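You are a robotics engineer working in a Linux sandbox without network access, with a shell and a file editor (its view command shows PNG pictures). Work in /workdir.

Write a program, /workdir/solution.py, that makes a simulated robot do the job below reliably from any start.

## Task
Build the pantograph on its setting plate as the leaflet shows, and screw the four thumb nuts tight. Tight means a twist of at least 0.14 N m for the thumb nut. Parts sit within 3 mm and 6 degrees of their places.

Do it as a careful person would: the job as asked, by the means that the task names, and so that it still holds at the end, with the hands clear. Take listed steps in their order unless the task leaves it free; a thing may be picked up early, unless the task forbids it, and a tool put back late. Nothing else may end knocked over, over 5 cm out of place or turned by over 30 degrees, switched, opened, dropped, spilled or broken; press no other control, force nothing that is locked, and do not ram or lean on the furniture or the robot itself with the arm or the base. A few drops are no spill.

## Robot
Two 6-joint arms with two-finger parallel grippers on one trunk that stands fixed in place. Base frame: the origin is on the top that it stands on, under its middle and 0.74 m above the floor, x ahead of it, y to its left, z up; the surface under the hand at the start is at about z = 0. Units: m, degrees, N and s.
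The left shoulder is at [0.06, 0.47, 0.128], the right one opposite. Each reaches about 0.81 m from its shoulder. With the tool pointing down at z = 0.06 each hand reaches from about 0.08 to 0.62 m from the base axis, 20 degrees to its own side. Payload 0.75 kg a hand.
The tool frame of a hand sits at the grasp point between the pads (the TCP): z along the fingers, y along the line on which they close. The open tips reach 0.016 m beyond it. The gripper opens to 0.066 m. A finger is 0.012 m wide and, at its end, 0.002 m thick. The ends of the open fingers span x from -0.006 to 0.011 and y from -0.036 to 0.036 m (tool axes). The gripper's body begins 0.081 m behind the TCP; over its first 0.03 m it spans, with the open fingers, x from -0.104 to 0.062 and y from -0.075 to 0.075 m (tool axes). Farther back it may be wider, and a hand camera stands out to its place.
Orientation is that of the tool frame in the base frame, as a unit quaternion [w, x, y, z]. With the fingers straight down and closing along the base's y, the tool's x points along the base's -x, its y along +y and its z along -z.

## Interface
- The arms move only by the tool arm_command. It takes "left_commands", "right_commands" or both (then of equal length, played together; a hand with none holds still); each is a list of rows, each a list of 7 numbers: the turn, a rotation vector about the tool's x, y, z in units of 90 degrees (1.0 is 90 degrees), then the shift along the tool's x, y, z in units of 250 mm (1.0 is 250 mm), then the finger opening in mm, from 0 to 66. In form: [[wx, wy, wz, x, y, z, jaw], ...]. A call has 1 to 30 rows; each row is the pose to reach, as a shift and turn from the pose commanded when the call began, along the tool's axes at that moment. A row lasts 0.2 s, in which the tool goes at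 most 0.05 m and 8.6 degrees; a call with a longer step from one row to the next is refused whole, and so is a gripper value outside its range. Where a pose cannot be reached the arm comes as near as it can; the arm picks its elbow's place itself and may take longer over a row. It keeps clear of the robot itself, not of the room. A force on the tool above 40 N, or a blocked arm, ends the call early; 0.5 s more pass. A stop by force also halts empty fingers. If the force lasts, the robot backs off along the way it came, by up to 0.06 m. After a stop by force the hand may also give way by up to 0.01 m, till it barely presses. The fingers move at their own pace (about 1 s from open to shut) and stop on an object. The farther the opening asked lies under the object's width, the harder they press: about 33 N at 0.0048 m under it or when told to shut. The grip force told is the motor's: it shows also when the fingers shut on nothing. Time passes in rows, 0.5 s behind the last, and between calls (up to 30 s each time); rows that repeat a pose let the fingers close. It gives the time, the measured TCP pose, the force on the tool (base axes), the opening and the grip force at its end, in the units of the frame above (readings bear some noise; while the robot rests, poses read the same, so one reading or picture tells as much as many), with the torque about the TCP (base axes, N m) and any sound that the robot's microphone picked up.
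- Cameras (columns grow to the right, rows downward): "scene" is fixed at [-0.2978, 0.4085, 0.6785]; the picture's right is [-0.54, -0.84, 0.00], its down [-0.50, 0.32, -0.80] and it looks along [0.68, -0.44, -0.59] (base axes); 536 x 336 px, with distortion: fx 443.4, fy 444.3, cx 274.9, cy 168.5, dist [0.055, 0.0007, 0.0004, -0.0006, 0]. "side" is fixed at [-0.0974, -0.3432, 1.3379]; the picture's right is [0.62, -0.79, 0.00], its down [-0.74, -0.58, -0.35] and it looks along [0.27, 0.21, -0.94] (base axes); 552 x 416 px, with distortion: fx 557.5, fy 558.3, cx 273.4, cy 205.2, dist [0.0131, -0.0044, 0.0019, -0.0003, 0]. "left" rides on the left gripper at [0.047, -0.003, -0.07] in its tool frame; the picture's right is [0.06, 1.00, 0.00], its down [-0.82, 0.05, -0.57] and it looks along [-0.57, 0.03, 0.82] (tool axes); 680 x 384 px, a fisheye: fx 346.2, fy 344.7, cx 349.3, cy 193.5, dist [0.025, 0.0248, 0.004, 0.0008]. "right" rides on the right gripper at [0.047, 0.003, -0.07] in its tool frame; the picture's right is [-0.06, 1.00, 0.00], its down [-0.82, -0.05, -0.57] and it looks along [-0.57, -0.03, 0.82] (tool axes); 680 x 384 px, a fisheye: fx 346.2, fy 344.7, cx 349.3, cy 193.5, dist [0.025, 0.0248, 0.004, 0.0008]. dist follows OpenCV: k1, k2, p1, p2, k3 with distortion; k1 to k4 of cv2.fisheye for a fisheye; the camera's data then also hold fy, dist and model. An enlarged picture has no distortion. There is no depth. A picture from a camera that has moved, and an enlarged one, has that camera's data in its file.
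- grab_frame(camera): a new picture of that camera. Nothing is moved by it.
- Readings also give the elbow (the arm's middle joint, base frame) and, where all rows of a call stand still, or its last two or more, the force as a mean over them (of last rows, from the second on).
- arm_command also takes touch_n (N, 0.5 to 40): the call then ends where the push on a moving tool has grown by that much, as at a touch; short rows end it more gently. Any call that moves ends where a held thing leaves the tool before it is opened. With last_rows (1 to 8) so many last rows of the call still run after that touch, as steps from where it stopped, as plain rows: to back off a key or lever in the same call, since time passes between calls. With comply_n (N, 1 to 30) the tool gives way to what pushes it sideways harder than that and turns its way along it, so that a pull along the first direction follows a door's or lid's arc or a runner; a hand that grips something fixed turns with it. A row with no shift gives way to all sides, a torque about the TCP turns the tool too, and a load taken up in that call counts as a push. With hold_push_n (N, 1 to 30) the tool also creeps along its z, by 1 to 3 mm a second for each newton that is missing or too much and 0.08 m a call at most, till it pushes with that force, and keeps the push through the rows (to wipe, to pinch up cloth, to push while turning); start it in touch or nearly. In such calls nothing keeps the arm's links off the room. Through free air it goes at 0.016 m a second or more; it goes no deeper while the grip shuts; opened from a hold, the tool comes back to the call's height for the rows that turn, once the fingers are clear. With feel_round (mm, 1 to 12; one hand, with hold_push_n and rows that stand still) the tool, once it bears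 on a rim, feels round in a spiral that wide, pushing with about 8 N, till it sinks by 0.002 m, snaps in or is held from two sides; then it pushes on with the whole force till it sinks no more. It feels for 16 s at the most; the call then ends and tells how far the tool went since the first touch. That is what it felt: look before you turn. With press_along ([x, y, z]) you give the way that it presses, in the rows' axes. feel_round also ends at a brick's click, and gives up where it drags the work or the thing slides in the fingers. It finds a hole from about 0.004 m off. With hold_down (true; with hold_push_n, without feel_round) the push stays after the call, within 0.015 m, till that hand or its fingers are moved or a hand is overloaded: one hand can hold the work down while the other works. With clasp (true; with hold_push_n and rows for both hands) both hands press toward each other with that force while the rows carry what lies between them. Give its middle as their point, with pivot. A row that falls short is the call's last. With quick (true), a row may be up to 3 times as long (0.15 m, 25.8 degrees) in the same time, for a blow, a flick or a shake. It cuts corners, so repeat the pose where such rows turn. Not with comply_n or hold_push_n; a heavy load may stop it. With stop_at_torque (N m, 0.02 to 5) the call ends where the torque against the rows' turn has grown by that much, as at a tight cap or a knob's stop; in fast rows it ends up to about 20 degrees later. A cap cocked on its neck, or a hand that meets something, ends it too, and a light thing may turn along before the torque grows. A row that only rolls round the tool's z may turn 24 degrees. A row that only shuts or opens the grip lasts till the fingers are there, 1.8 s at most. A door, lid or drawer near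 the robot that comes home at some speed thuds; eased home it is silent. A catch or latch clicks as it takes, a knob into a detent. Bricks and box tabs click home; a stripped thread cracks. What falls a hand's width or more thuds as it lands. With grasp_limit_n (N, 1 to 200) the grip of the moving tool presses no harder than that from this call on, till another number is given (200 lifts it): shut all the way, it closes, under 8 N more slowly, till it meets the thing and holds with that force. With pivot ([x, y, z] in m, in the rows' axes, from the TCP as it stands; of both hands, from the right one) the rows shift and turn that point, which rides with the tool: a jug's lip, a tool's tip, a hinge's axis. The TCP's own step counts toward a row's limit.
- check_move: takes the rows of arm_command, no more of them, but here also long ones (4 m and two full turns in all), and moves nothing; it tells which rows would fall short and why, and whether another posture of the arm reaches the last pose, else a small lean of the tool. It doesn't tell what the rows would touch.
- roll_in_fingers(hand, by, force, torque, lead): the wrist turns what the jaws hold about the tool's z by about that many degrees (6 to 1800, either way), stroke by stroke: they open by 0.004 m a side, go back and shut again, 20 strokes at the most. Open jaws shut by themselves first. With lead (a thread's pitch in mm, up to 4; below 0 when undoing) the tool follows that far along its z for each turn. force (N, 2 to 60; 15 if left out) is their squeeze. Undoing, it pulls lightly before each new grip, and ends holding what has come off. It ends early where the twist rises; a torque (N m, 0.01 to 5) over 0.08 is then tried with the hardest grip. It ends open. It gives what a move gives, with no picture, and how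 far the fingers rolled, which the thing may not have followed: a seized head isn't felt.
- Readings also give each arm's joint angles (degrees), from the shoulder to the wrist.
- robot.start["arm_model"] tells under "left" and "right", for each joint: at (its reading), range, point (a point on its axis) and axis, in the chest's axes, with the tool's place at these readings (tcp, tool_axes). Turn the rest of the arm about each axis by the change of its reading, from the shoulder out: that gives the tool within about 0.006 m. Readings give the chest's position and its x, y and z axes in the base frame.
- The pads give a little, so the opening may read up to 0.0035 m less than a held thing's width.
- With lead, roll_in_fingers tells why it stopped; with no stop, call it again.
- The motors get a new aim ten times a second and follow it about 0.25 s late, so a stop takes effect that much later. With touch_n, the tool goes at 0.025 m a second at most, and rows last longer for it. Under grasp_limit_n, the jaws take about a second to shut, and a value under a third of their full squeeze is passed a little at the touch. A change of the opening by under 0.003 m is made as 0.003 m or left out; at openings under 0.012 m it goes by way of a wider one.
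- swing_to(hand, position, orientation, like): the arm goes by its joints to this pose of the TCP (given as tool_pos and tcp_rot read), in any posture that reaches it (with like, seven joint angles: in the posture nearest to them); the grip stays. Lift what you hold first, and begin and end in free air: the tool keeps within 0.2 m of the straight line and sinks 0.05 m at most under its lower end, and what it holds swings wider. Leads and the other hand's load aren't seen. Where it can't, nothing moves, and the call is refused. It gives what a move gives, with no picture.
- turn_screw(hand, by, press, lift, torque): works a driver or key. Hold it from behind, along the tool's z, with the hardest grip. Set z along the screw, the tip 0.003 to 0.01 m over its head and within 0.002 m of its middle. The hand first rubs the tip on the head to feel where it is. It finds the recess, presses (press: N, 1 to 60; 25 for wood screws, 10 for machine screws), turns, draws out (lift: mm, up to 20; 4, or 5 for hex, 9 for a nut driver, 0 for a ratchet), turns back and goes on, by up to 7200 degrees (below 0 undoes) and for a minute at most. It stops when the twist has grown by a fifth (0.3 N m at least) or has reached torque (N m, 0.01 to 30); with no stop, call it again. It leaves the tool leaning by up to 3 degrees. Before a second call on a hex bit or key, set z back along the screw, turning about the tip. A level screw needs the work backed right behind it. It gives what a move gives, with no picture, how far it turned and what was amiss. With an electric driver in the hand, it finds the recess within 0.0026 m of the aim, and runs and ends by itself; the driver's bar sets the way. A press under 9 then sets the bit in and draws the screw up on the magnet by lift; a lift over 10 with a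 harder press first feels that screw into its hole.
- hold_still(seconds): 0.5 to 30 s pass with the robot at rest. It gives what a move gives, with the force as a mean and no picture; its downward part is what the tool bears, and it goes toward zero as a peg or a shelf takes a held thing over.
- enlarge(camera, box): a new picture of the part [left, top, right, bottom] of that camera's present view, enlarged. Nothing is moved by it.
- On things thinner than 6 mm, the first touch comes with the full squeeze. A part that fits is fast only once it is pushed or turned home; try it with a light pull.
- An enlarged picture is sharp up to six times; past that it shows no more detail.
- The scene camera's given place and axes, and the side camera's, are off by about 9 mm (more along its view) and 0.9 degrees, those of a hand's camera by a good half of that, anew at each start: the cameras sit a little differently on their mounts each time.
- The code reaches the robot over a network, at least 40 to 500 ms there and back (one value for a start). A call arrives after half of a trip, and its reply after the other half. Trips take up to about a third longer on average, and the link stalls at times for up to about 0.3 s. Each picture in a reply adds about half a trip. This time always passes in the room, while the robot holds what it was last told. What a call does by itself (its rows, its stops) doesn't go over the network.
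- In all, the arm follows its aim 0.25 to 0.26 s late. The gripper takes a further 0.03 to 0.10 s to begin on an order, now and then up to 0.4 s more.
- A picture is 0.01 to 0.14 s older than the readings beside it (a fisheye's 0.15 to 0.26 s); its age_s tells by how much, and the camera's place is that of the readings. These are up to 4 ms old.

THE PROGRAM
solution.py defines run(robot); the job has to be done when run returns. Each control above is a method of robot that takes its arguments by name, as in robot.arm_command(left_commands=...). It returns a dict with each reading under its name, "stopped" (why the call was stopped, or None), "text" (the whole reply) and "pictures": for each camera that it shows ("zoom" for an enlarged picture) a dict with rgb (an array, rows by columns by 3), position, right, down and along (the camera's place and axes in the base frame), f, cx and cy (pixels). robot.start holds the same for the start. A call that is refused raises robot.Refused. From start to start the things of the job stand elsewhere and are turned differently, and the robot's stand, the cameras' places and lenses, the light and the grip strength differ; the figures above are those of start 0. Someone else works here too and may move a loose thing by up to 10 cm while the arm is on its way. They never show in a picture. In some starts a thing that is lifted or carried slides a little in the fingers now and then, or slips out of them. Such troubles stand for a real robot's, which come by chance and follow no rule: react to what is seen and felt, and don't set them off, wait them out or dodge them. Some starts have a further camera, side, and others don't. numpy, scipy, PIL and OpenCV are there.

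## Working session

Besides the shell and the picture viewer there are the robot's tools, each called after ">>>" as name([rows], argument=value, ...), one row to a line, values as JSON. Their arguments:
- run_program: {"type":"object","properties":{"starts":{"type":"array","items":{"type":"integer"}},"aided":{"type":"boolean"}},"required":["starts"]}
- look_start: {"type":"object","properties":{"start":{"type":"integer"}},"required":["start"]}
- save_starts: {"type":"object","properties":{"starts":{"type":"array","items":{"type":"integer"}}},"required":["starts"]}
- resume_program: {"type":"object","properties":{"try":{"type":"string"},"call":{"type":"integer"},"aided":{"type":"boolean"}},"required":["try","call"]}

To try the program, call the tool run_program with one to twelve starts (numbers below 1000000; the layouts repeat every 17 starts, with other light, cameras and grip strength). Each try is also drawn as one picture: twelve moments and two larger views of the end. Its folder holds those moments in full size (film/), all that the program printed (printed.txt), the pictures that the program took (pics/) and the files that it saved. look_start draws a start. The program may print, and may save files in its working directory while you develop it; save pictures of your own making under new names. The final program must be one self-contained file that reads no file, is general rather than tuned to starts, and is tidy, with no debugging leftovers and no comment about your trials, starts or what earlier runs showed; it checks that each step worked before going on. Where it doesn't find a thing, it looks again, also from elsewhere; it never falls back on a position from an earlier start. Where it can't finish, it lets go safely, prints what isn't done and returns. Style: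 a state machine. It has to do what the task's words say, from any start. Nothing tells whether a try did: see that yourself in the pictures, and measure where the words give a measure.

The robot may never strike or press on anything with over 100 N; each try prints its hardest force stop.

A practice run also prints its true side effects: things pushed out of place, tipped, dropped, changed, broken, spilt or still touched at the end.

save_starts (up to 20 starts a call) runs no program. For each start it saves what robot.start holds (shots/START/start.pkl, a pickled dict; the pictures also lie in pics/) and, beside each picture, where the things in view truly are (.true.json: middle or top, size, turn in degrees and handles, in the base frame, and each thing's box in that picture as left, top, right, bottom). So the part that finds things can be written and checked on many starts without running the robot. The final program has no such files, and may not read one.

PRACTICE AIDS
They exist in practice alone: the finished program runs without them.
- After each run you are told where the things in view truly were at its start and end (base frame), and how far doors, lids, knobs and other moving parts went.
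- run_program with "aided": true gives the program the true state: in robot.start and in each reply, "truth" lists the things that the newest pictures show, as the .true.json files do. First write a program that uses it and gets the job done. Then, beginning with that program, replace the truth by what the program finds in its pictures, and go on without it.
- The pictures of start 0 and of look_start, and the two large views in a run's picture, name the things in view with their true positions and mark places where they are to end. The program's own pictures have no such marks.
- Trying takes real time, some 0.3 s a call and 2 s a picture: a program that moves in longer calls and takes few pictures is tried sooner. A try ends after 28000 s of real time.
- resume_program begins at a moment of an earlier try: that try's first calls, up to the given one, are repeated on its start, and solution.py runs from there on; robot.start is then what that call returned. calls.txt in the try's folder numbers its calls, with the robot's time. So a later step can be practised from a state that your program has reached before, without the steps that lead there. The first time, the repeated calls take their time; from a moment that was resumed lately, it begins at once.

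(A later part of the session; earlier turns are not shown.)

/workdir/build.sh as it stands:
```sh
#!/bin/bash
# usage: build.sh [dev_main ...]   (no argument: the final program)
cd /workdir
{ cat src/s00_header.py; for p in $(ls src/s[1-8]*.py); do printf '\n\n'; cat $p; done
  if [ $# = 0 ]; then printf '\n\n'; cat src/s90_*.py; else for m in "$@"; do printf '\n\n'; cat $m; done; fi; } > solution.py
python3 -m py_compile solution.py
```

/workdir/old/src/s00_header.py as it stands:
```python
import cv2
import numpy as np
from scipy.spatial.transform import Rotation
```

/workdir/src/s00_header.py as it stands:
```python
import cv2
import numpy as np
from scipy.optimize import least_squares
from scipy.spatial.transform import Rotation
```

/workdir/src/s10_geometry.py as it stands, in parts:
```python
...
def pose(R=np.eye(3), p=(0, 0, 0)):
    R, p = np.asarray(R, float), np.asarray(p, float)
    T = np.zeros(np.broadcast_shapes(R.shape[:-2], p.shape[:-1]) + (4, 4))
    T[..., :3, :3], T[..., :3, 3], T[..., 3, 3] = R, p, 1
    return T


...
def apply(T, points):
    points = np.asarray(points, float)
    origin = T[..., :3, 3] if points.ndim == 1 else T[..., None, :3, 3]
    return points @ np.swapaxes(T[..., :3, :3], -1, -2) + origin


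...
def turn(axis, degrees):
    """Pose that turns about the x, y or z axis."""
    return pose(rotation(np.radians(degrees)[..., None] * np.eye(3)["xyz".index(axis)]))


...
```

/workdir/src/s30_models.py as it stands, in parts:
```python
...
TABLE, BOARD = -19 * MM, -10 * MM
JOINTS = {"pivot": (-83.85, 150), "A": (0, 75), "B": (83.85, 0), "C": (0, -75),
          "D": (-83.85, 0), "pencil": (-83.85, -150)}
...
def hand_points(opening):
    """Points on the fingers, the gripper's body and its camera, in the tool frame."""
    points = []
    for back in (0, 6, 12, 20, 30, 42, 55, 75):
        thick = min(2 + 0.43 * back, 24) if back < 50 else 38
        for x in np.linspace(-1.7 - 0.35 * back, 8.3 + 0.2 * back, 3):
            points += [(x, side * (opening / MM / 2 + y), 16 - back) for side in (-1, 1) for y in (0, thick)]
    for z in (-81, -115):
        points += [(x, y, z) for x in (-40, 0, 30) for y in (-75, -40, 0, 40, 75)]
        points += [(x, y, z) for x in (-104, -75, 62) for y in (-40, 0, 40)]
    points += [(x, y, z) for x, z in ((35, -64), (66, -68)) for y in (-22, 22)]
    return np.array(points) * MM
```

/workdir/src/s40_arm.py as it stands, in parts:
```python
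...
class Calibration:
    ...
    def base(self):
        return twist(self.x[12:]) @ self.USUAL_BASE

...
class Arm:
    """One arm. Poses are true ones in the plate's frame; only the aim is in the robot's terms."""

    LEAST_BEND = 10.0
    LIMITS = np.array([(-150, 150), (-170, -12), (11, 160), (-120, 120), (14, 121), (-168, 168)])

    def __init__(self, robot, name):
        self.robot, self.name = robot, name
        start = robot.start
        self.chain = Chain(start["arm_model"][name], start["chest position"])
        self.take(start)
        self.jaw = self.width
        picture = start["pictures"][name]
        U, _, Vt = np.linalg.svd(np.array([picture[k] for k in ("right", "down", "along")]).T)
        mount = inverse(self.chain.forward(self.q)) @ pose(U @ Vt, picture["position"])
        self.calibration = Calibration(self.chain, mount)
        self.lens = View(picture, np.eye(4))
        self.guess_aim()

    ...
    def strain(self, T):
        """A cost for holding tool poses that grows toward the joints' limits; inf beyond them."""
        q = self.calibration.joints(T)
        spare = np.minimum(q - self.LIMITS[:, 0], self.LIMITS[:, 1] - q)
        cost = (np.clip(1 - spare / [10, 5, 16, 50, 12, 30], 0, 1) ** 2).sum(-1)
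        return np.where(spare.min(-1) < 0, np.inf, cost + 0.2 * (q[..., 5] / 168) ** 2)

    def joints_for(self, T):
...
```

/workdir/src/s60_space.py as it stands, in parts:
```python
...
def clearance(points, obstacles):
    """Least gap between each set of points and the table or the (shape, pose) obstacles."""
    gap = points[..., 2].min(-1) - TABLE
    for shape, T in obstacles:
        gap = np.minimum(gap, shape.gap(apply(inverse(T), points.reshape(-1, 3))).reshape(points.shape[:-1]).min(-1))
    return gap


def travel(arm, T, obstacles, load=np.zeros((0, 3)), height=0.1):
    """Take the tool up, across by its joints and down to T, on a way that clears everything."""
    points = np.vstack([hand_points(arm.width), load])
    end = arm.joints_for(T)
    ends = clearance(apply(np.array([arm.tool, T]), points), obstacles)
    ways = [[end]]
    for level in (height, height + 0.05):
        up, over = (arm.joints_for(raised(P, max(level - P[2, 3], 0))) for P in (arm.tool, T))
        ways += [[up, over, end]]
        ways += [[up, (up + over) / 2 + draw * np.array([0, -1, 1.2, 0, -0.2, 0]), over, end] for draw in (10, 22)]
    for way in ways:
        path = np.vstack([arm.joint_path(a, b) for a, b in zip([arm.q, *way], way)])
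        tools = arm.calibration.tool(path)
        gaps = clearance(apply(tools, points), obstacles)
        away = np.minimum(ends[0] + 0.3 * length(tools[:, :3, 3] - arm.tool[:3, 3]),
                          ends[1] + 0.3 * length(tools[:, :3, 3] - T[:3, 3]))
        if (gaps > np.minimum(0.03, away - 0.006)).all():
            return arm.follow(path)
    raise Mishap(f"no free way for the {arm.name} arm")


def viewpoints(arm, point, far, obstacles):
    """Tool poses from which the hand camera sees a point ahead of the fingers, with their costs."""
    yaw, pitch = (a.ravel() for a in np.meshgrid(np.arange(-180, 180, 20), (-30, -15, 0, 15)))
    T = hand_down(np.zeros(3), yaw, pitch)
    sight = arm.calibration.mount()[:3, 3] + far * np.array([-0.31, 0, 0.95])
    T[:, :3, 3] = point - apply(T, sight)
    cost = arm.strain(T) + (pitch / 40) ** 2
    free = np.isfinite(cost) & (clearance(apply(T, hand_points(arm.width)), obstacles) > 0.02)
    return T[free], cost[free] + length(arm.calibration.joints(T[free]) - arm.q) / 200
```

View /workdir/tmp/a.png

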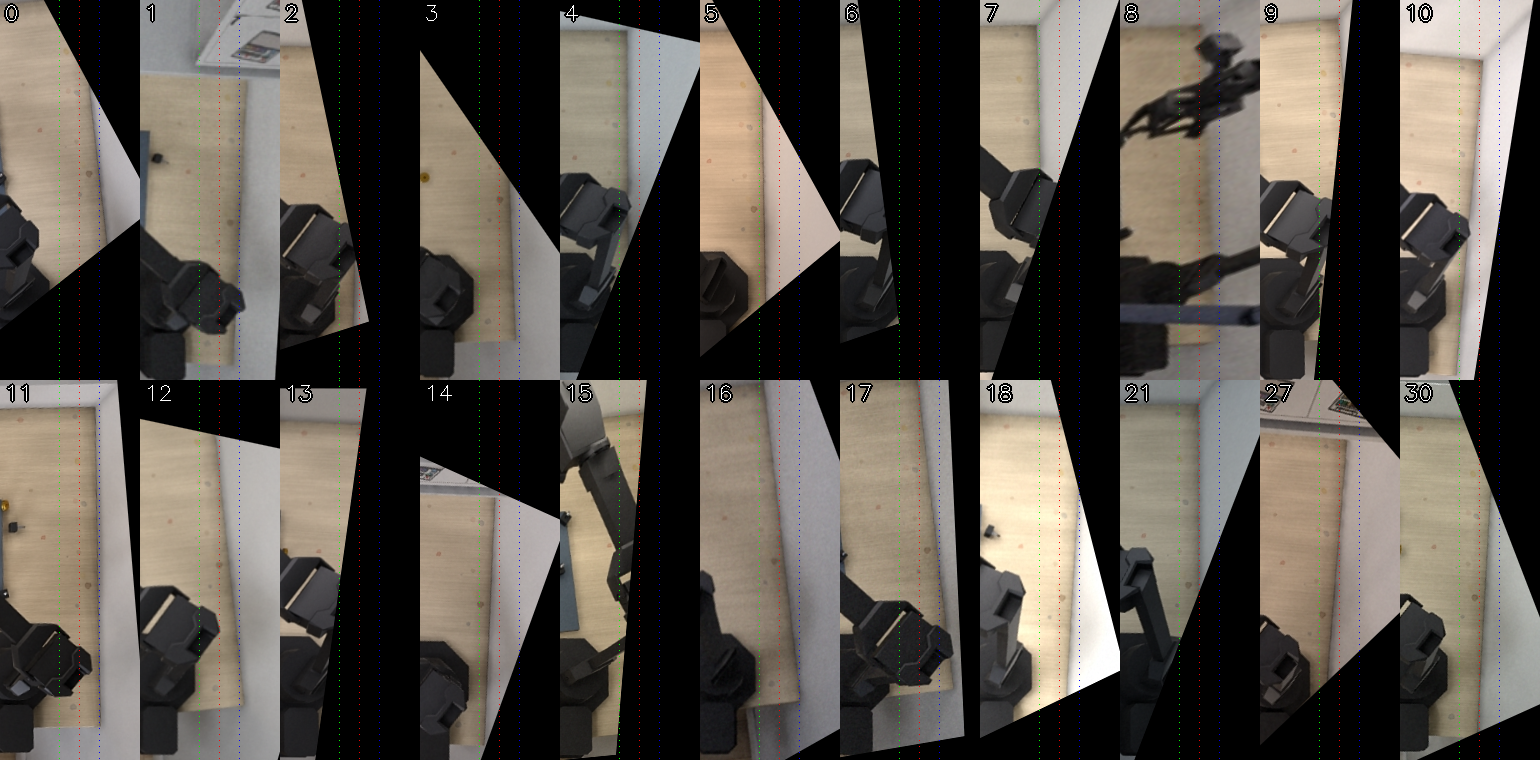

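```bash
cd /workdir
python3 - <<'E'
s=open('src/s30_models.py').read()
s=s.replace("JOINTS = {","WALL = -0.65\nJOINTS = {",1)
s=s.replace('''    points += [(x, y, z) for x, z in ((35''','''    points += [(x, y, z) for x in (-40, 40) for y in (-50, 50) for z in (-170, -230)]
    points += [(x, y, z) for x, z in ((35''')
open('src/s30_models.py','w').write(s)
s=open('src/s40_arm.py').read()
s=s.replace("        self.jaw = self.width\n","        self.jaw = min(self.width, self.WIDEST)\n")
s=s.replace("    LEAST_BEND = 10.0\n","    LEAST_BEND, WIDEST = 10.0, 0.0655\n")
s=s.replace('''        spare = np.minimum(q - self.LIMITS[:, 0], self.LIMITS[:, 1] - q)
        cost = (np.clip(1 - spare / [10, 5, 16, 50, 12, 30], 0, 1) ** 2).sum(-1)
        return np.where(spare.min(-1) < 0, np.inf, cost + 0.2 * (q[..., 5] / 168) ** 2)
''','''        spare = np.minimum(q - self.LIMITS[:, 0], self.LIMITS[:, 1] - q) / [10, 5, 16, 50, 12, 30]
        spare = np.concatenate([spare, self.elbow_gap(q)[..., None] / 0.02 - 0.6], -1)
        cost = (np.clip(1 - spare, 0, 1) ** 2).sum(-1) + 0.2 * (q[..., 5] / 168) ** 2
        return np.where(spare.min(-1) < 0, np.inf, cost)

    def elbow_gap(self, q):
        """How far the back of the elbow is from the wall."""
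        q = q + self.calibration.x[:6]
        upper = (self.calibration.base() @ pose(p=self.chain.shoulder)
                 @ turn("z", q[..., 0]) @ turn("y", q[..., 1]))
        return apply(upper, [(0.32, -0.045, 0.088), (0.32, 0.045, 0.088)])[..., 1].min(-1) - WALL
''')
open('src/s40_arm.py','w').write(s)
s=open('src/s60_space.py').read()
s=s.replace("gap = points[..., 2].min(-1) - TABLE","gap = (points[..., 1:] - [WALL, TABLE]).min((-1, -2))").replace("and the table or the","and the table, the wall or the")
s=s.replace("if (gaps > np.minimum(0.03, away - 0.006)).all():","if (gaps > np.minimum(0.03, away - 0.006)).all() and arm.elbow_gap(path[1:]).min(initial=1) > 0.006:")
s=s.replace("        ways += [[up, over, end]]\n","        ways += [[up, over, end], [up, end], [over, end]]\n")
s=s.replace("(-30, -15, 0, 15)","(-30, -15, 0, 15, 30)")
open('src/s60_space.py','w').write(s)
E
./build.sh dev/common.py dev/m4.py
```

```text
(no output)
```

>>> run_program(starts=[34,88,106,124,142,161,179,198,217,236], aided=true)

```text
start 34: the program ran to its end; ended at 251 s after 112 calls; force stops 0; side effects: none; picture: runs/011_start34/film.png
truly, at the start (base frame, m): long bar middle [0.328, 0.284, 0.035], turned 7.0 degrees; short bar middle [0.339, 0.19, 0.035], turned 7.0 degrees; pencil bar middle [0.321, 0.235, 0.043], turned 7.0 degrees; short bar middle [0.322, 0.332, 0.035], turned 7.0 degrees; joint post middle [0.221, -0.201, 0.024], turned -130.0 degrees; joint post middle [0.497, -0.295, 0.028], turned 8.0 degrees; joint post middle [0.353, -0.448, 0.028], turned 46.0 degrees; joint post middle [0.298, -0.264, 0.028], turned -164.0 degrees; thumb nut middle [0.306, -0.433, 0.015], turned -64.0 degrees; thumb nut middle [0.264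, -0.321, 0.015], turned -24.0 degrees; thumb nut middle [0.455, -0.33, 0.015], turned 84.0 degrees; thumb nut middle [0.554, -0.3, 0.011], turned 155.0 degrees; setting plate middle [0.366, -0.044, 0.026], turned -83.0 degrees; pantograph board middle [0.366, -0.044, 0.016], turned -83.0 degrees; pantograph leaflet middle [0.631, -0.028, 0.133], turned -83.0 degrees
truly, at the end (base frame, m): long bar middle [0.328, 0.284, 0.035], turned 7.0 degrees; short bar middle [0.339, 0.19, 0.035], turned 7.0 degrees; pencil bar middle [0.321, 0.235, 0.043], turned 7.0 degrees; short bar middle [0.322, 0.332, 0.035], turned 7.0 degrees; joint post middle [0.221, -0.201, 0.024], turned -130.0 degrees; joint post middle [0.497, -0.295, 0.028], turned 8.0 degrees; joint post middle [0.353, -0.448, 0.028], turned 46.0 degrees; joint post middle [0.298, -0.264, 0.028], turned -164.0 degrees; thumb nut middle [0.306, -0.433, 0.015], turned -64.0 degrees; thumb nut middle [0.264, -0.321, 0.015], turned -24.0 degrees; thumb nut middle [0.455, -0.33, 0.015], turned 84.0 degrees; thumb nut middle [0.554, -0.3, 0.011], turned 155.0 degrees; pantograph leaflet middle [0.631, -0.028, 0.133], turned -83.0 degrees; setting plate middle [0.366, -0.044, 0.026], turned -83.0 degrees; pantograph board middle [0.366, -0.044, 0.016], turned -83.0 degrees
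left fingers True 8 [-0.33  0.64 -0.38  4.61  0.28 -2.67] mount change [-0.01 -0.17  0.25] [ 0.21  0.13 -0.66]
right fingers True 8 [-0.25  0.06 -0.27 -0.69 -2.27 -1.64] mount change [-0.02  0.04 -0.06] [ 0.1  -0.22  0.18]
682.3761518001556
left [-10.32  -4.69  -1.49]
right [-13.55  -2.69   0.1 ]

start 88: the program ran to its end; ended at 259 s after 111 calls; force stops 0; side effects: none; picture: runs/011_start88/film.png
truly, at the start (base frame, m): long bar middle [0.324, 0.316, 0.035], turned 3.0 degrees; short bar middle [0.328, 0.221, 0.035], turned 3.0 degrees; pencil bar middle [0.314, 0.268, 0.043], turned 3.0 degrees; short bar middle [0.322, 0.364, 0.035], turned 3.0 degrees; joint post middle [0.435, -0.392, 0.028], turned 90.0 degrees; joint post middle [0.199, -0.061, 0.028], turned 101.0 degrees; joint post middle [0.368, -0.337, 0.028], turned 115.0 degrees; joint post middle [0.419, -0.27, 0.028], turned 174.0 degrees; thumb nut middle [0.295, -0.384, 0.015], turned -36.0 degrees; thumb nut middle [0.158, -0.3, 0.006], turned 147.0 degrees; thumb nut middle [0.509, -0.264, 0.008], turned -67.0 degrees; thumb nut middle [0.354, -0.45, 0.006], turned 159.0 degrees; setting plate middle [0.338, -0.013, 0.026], turned -87.0 degrees; pantograph board middle [0.338, -0.013, 0.016], turned -87.0 degrees; pantograph leaflet middle [0.604, 0.007, 0.133], turned -87.0 degrees
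truly, at the end (base frame, m): long bar middle [0.324, 0.316, 0.035], turned 3.0 degrees; short bar middle [0.328, 0.221, 0.035], turned 3.0 degrees; pencil bar middle [0.314, 0.268, 0.043], turned 3.0 degrees; short bar middle [0.322, 0.364, 0.035], turned 3.0 degrees; joint post middle [0.435, -0.392, 0.028], turned 90.0 degrees; joint post middle [0.199, -0.061, 0.028], turned 101.0 degrees; joint post middle [0.368, -0.337, 0.028], turned 115.0 degrees; joint post middle [0.419, -0.27, 0.028], turned 174.0 degrees; thumb nut middle [0.295, -0.384, 0.015], turned -36.0 degrees; thumb nut middle [0.158, -0.3, 0.006], turned 147.0 degrees; thumb nut middle [0.509, -0.264, 0.008], turned -67.0 degrees; thumb nut middle [0.354, -0.45, 0.006], turned 159.0 degrees
left fingers True 8 [-0.03 -0.34  0.9   0.39 -1.26 -1.92] mount change [-0.   -0.16  0.25] [-0.02  0.19  0.18]
right fingers True 2 [ 0.01 -0.69  1.58 -1.82 -1.19 -2.93] mount change [ 0.32 -0.04 -0.26] [  0.27   0.97 -10.99]
700.9387536048889
left [-1.68 -2.19 -0.31]
right [-4.5  -0.3  -0.04]

start 106: the simulator could not run this start; take another

start 124: the simulator could not run this start; take another

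start 142: the program ran to its end; ended at 235 s after 112 calls; force stops 0; side effects: none; picture: runs/011_start142/film.png
truly, at the start (base frame, m): long bar middle [0.326, 0.386, 0.035], turned 2.0 degrees; short bar middle [0.33, 0.291, 0.035], turned 2.0 degrees; pencil bar middle [0.316, 0.338, 0.043], turned 2.0 degrees; short bar middle [0.324, 0.434, 0.035], turned 2.0 degrees; joint post middle [0.319, -0.179, 0.028], turned -125.0 degrees; joint post middle [0.331, -0.367, 0.024], turned 149.0 degrees; joint post middle [0.244, -0.33, 0.028], turned -41.0 degrees; joint post middle [0.44, -0.261, 0.028], turned -73.0 degrees; thumb nut middle [0.206, -0.259, 0.015], turned -33.0 degrees; thumb nut middle [0.291, -0.259, 0.015], turned -107.0 degrees; thumb nut middle [0.384, -0.19, 0.015], turned 151.0 degrees; thumb nut middle [0.503, -0.311, 0.015], turned 177.0 degrees; setting plate middle [0.34, 0.057, 0.026], turned -88.0 degrees; pantograph board middle [0.34, 0.057, 0.016], turned -88.0 degrees; pantograph leaflet middle [0.608, 0.047, 0.133], turned -86.0 degrees
truly, at the end (base frame, m): long bar middle [0.326, 0.386, 0.035], turned 2.0 degrees; short bar middle [0.33, 0.291, 0.035], turned 2.0 degrees; pencil bar middle [0.316, 0.338, 0.043], turned 2.0 degrees; short bar middle [0.324, 0.434, 0.035], turned 2.0 degrees; joint post middle [0.319, -0.179, 0.028], turned -125.0 degrees; joint post middle [0.331, -0.367, 0.024], turned 149.0 degrees; joint post middle [0.244, -0.33, 0.028], turned -41.0 degrees; joint post middle [0.44, -0.261, 0.028], turned -73.0 degrees; thumb nut middle [0.206, -0.259, 0.015], turned -33.0 degrees; thumb nut middle [0.291, -0.259, 0.015], turned -107.0 degrees; thumb nut middle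 [0.384, -0.19, 0.015], turned 151.0 degrees; thumb nut middle [0.503, -0.311, 0.015], turned 177.0 degrees; pantograph leaflet middle [0.608, 0.047, 0.133], turned -86.0 degrees; setting plate middle [0.34, 0.057, 0.026], turned -88.0 degrees; pantograph board middle [0.34, 0.057, 0.016], turned -88.0 degrees
left fingers True 8 [-0.1   0.05  0.21  0.69 -0.44  3.14] mount change [-0.01  0.15 -0.2 ] [ 0.06 -0.33  0.02]
right fingers True 8 [-0.07  0.47 -0.44  2.76  3.55 -0.4 ] mount change [-0.01 -0.23  0.34] [-0.08  0.19  0.26]
682.4826383590698
left [-1.06  2.06 -0.62]
right [17.32  0.04 -0.61]

start 161: the program ran to its end; ended at 243 s after 112 calls; force stops 0; side effects: none; picture: runs/011_start161/film.png
truly, at the start (base frame, m): long bar middle [0.328, 0.295, 0.035], turned 2.0 degrees; short bar middle [0.332, 0.2, 0.035], turned 2.0 degrees; pencil bar middle [0.318, 0.247, 0.043], turned 2.0 degrees; short bar middle [0.326, 0.343, 0.035], turned 2.0 degrees; joint post middle [0.533, -0.276, 0.011], turned 17.0 degrees; joint post middle [0.416, -0.324, 0.028], turned 26.0 degrees; joint post middle [0.438, -0.43, 0.028], turned 65.0 degrees; joint post middle [0.214, -0.444, 0.028], turned -146.0 degrees; thumb nut middle [0.225, -0.377, 0.015], turned 28.0 degrees; thumb nut middle [0.329, -0.357, 0.015], turned -150.0 degrees; thumb nut middle [0.389, -0.393, 0.015], turned 167.0 degrees; thumb nut middle [0.339, -0.272, 0.015], turned -96.0 degrees; setting plate middle [0.342, -0.034, 0.026], turned -88.0 degrees; pantograph board middle [0.342, -0.034, 0.016], turned -88.0 degrees; pantograph leaflet middle [0.621, 0.007, 0.133], turned -89.0 degrees
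truly, at the end (base frame, m): long bar middle [0.328, 0.295, 0.035], turned 2.0 degrees; short bar middle [0.332, 0.2, 0.035], turned 2.0 degrees; pencil bar middle [0.318, 0.247, 0.043], turned 2.0 degrees; short bar middle [0.326, 0.343, 0.035], turned 2.0 degrees; joint post middle [0.533, -0.276, 0.011], turned 17.0 degrees; joint post middle [0.416, -0.324, 0.028], turned 26.0 degrees; joint post middle [0.438, -0.43, 0.028], turned 65.0 degrees; joint post middle [0.214, -0.444, 0.028], turned -146.0 degrees; thumb nut middle [0.225, -0.377, 0.015], turned 28.0 degrees; thumb nut middle [0.329, -0.357, 0.015], turned -150.0 degrees; thumb nut middle [0.389, -0.393, 0.015], turned 167.0 degrees; thumb nut middle [0.339, -0.272, 0.015], turned -96.0 degrees; setting plate middle [0.342, -0.034, 0.026], turned -88.0 degrees; pantograph board middle [0.342, -0.034, 0.016], turned -88.0 degrees; pantograph leaflet middle [0.621, 0.007, 0.133], turned -89.0 degrees
left fingers True 8 [ 0.06  0.02 -0.01 -0.47 -0.02  4.29] mount change [-0.01  0.25 -0.34] [-0.05 -0.44  0.04]
right fingers True 8 [ 0.05  0.17 -0.14 -0.83 -3.3  -2.18] mount change [-0.   -0.05  0.06] [ 0.01 -0.03 -0.21]
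683.5038766860962
left [ 0.93  4.28 -0.45]
right [-13.41   3.1   -0.88]

start 179: the program did not end by itself; ended at 120 s after 64 calls; force stops 0; side effects: none; picture: runs/011_start179/film.png
truly, at the start (base frame, m): long bar middle [0.315, 0.319, 0.035], turned 4.0 degrees; short bar middle [0.322, 0.224, 0.035], turned 4.0 degrees; pencil bar middle [0.306, 0.27, 0.043], turned 4.0 degrees; short bar middle [0.311, 0.367, 0.035], turned 4.0 degrees; joint post middle [0.4, -0.309, 0.028], turned 112.0 degrees; joint post middle [0.349, -0.323, 0.028], turned 61.0 degrees; joint post middle [0.18, -0.236, 0.011], turned 169.0 degrees; joint post middle [0.372, -0.408, 0.028], turned 103.0 degrees; thumb nut middle [0.157, -0.328, 0.006], turned 139.0 degrees; thumb nut middle [0.232, -0.345, 0.015], turned 71.0 degrees; thumb nut middle [0.288, -0.433, 0.008], turned -69.0 degrees; thumb nut middle [0.398, -0.266, 0.015], turned -13.0 degrees; setting plate middle [0.339, -0.01, 0.026], turned -86.0 degrees; pantograph board middle [0.339, -0.01, 0.016], turned -86.0 degrees; pantograph leaflet middle [0.616, -0.027, 0.133], turned -87.0 degrees
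truly, at the end (base frame, m): long bar middle [0.315, 0.319, 0.035], turned 4.0 degrees; short bar middle [0.322, 0.224, 0.035], turned 4.0 degrees; pencil bar middle [0.306, 0.27, 0.043], turned 4.0 degrees; short bar middle [0.311, 0.367, 0.035], turned 4.0 degrees; joint post middle [0.4, -0.309, 0.028], turned 112.0 degrees; joint post middle [0.349, -0.323, 0.028], turned 61.0 degrees; joint post middle [0.18, -0.236, 0.011], turned 169.0 degrees; joint post middle [0.372, -0.408, 0.028], turned 103.0 degrees; thumb nut middle [0.157, -0.328, 0.006], turned 139.0 degrees; thumb nut middle [0.232, -0.345, 0.015], turned 71.0 degrees; thumb nut middle [0.288, -0.433, 0.008], turned -69.0 degrees; thumb nut middle [0.398, -0.266, 0.015], turned -13.0 degrees; setting plate middle [0.339, -0.01, 0.026], turned -86.0 degrees; pantograph board middle [0.339, -0.01, 0.016], turned -86.0 degrees
left fingers True 8 [ 0.12  0.13 -0.34  1.2  -1.27  2.02] mount change [-0.02  0.4  -0.55] [ 0.03 -0.59  0.25]
right fingers True 8 [ 0.11  0.31 -0.07  1.83 -0.45 -0.14] mount change [-0.01 -0.16  0.21] [-0.06  0.06  0.43]

start 198: the simulator could not run this start; take another

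start 217: the simulator could not run this start; take another

start 236: the program ran to its end; ended at 279 s after 115 calls; force stops 0; side effects: none; picture: runs/011_start236/film.png
truly, at the start (base frame, m): long bar middle [0.247, 0.251, 0.035], turned 7.0 degrees; short bar middle [0.258, 0.157, 0.035], turned 7.0 degrees; pencil bar middle [0.24, 0.202, 0.043], turned 7.0 degrees; short bar middle [0.241, 0.299, 0.035], turned 7.0 degrees; joint post middle [0.503, -0.386, 0.011], turned 13.0 degrees; joint post middle [0.329, -0.446, 0.028], turned -160.0 degrees; joint post middle [0.325, -0.338, 0.028], turned -157.0 degrees; joint post middle [0.456, -0.461, 0.028], turned -37.0 degrees; thumb nut middle [0.2, -0.376, 0.015], turned 94.0 degrees; thumb nut middle [0.157, -0.352, 0.008], turned -167.0 degrees; thumb nut middle [0.441, -0.328, 0.015], turned 106.0 degrees; thumb nut middle [0.307, -0.4, 0.015], turned 111.0 degrees; pantograph leaflet middle [0.552, -0.016, 0.133], turned -83.0 degrees; setting plate middle [0.285, -0.076, 0.026], turned -83.0 degrees; pantograph board middle [0.285, -0.076, 0.016], turned -83.0 degrees
truly, at the end (base frame, m): long bar middle [0.247, 0.251, 0.035], turned 7.0 degrees; short bar middle [0.258, 0.157, 0.035], turned 7.0 degrees; pencil bar middle [0.24, 0.202, 0.043], turned 7.0 degrees; short bar middle [0.241, 0.299, 0.035], turned 7.0 degrees; joint post middle [0.503, -0.386, 0.011], turned 13.0 degrees; joint post middle [0.329, -0.446, 0.028], turned -160.0 degrees; joint post middle [0.325, -0.338, 0.028], turned -157.0 degrees; joint post middle [0.456, -0.461, 0.028], turned -37.0 degrees; thumb nut middle [0.2, -0.376, 0.015], turned 94.0 degrees; thumb nut middle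 [0.157, -0.352, 0.008], turned -167.0 degrees; thumb nut middle [0.441, -0.328, 0.015], turned 106.0 degrees; thumb nut middle [0.307, -0.4, 0.015], turned 111.0 degrees; setting plate middle [0.285, -0.076, 0.026], turned -83.0 degrees; pantograph board middle [0.285, -0.076, 0.016], turned -83.0 degrees
left fingers True 8 [ 0.26 -0.09 -0.09  0.93  0.13 -1.24] mount change [ 0.01 -0.18  0.29] [-0.03  0.23 -0.04]
right fingers True 8 [-0.46 -0.24  0.08  2.54  0.01  1.15] mount change [-0.    0.17 -0.27] [ 0.03 -0.39 -0.18]
697.6836130619049
left [-5.23 -0.61 -0.3 ]
right [ 2.17 -3.18  0.17]
```

```bash
cd /workdir && ls -la src dev runs && cat build.sh && wc -l src/*
```

```text
dev:
total 40
drwxr-xr-x  2 agent agent 4096 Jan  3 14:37 .
drwxr-xr-x 11 agent agent 4096 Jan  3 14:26 ..
-rw-r--r--  1 agent agent 1643 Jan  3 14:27 a1.py
-rw-r--r--  1 agent agent  800 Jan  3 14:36 a2.py
-rw-r--r--  1 agent agent 1551 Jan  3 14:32 base.py
-rw-r--r--  1 agent agent 1440 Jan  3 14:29 common.py
-rw-r--r--  1 agent agent 1850 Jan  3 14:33 dims.py
-rw-r--r--  1 agent agent 1466 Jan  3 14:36 layouts.py
-rw-r--r--  1 agent agent 1861 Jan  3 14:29 m3.py
-rw-r--r--  1 agent agent 3509 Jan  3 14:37 m4.py

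runs:
total 92
drwxr-xr-x 23 agent agent 4096 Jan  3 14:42 .
drwxr-xr-x 11 agent agent 4096 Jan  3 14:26 ..
drwxr-xr-x  4 agent agent 4096 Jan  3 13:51 002_start0
drwxr-xr-x  4 agent agent 4096 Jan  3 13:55 004_start0
drwxr-xr-x  4 agent agent 4096 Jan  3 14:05 005_start0
drwxr-xr-x  4 agent agent 4096 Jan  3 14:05 005_start17
drwxr-xr-x  4 agent agent 4096 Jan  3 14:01 006_start0
drwxr-xr-x  4 agent agent 4096 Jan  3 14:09 007_start0
drwxr-xr-x  4 agent agent 4096 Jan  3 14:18 008_start17
drwxr-xr-x  4 agent agent 4096 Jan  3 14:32 009_start0
drwxr-xr-x  4 agent agent 4096 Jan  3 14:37 010_start34
drwxr-xr-x  4 agent agent 4096 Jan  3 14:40 010_start52
drwxr-xr-x  4 agent agent 4096 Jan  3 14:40 010_start70
drwxr-xr-x  4 agent agent 4096 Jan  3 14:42 011_start106
drwxr-xr-x  4 agent agent 4096 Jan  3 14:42 011_start124
drwxr-xr-x  4 agent agent 4096 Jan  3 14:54 011_start142
drwxr-xr-x  4 agent agent 4096 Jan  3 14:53 011_start161
drwxr-xr-x  4 agent agent 4096 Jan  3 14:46 011_start179
drwxr-xr-x  4 agent agent 4096 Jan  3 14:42 011_start198
drwxr-xr-x  4 agent agent 4096 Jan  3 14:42 011_start217
drwxr-xr-x  4 agent agent 4096 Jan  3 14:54 011_start236
drwxr-xr-x  4 agent agent 4096 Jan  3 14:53 011_start34
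drwxr-xr-x  4 agent agent 4096 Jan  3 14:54 011_start88

src:
total 56
drwxr-xr-x  2 agent agent  4096 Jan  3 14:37 .
drwxr-xr-x 11 agent agent  4096 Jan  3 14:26 ..
-rw-r--r--  1 agent agent   116 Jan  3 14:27 s00_header.py
-rw-r--r--  1 agent agent  3097 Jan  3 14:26 s10_geometry.py
-rw-r--r--  1 agent agent 15625 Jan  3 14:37 s20_vision.py
-rw-r--r--  1 agent agent  3633 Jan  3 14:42 s30_models.py
-rw-r--r--  1 agent agent  9664 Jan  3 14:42 s40_arm.py
-rw-r--r--  1 agent agent  2192 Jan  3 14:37 s45_calibrate.py
-rw-r--r--  1 agent agent  2809 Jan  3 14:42 s60_space.py
#!/bin/bash
# usage: build.sh [dev_main ...]   (no argument: the final program)
cd /workdir
{ cat src/s00_header.py; for p in $(ls src/s[1-8]*.py); do printf '\n\n'; cat $p; done
  if [ $# = 0 ]; then printf '\n\n'; cat src/s90_*.py; else for m in "$@"; do printf '\n\n'; cat $m; done; fi; } > solution.py
python3 -m py_compile solution.py
    4 src/s00_header.py
  107 src/s10_geometry.py
  335 src/s20_vision.py
   89 src/s30_models.py
  208 src/s40_arm.py
   45 src/s45_calibrate.py
   57 src/s60_space.py
  845 total
```

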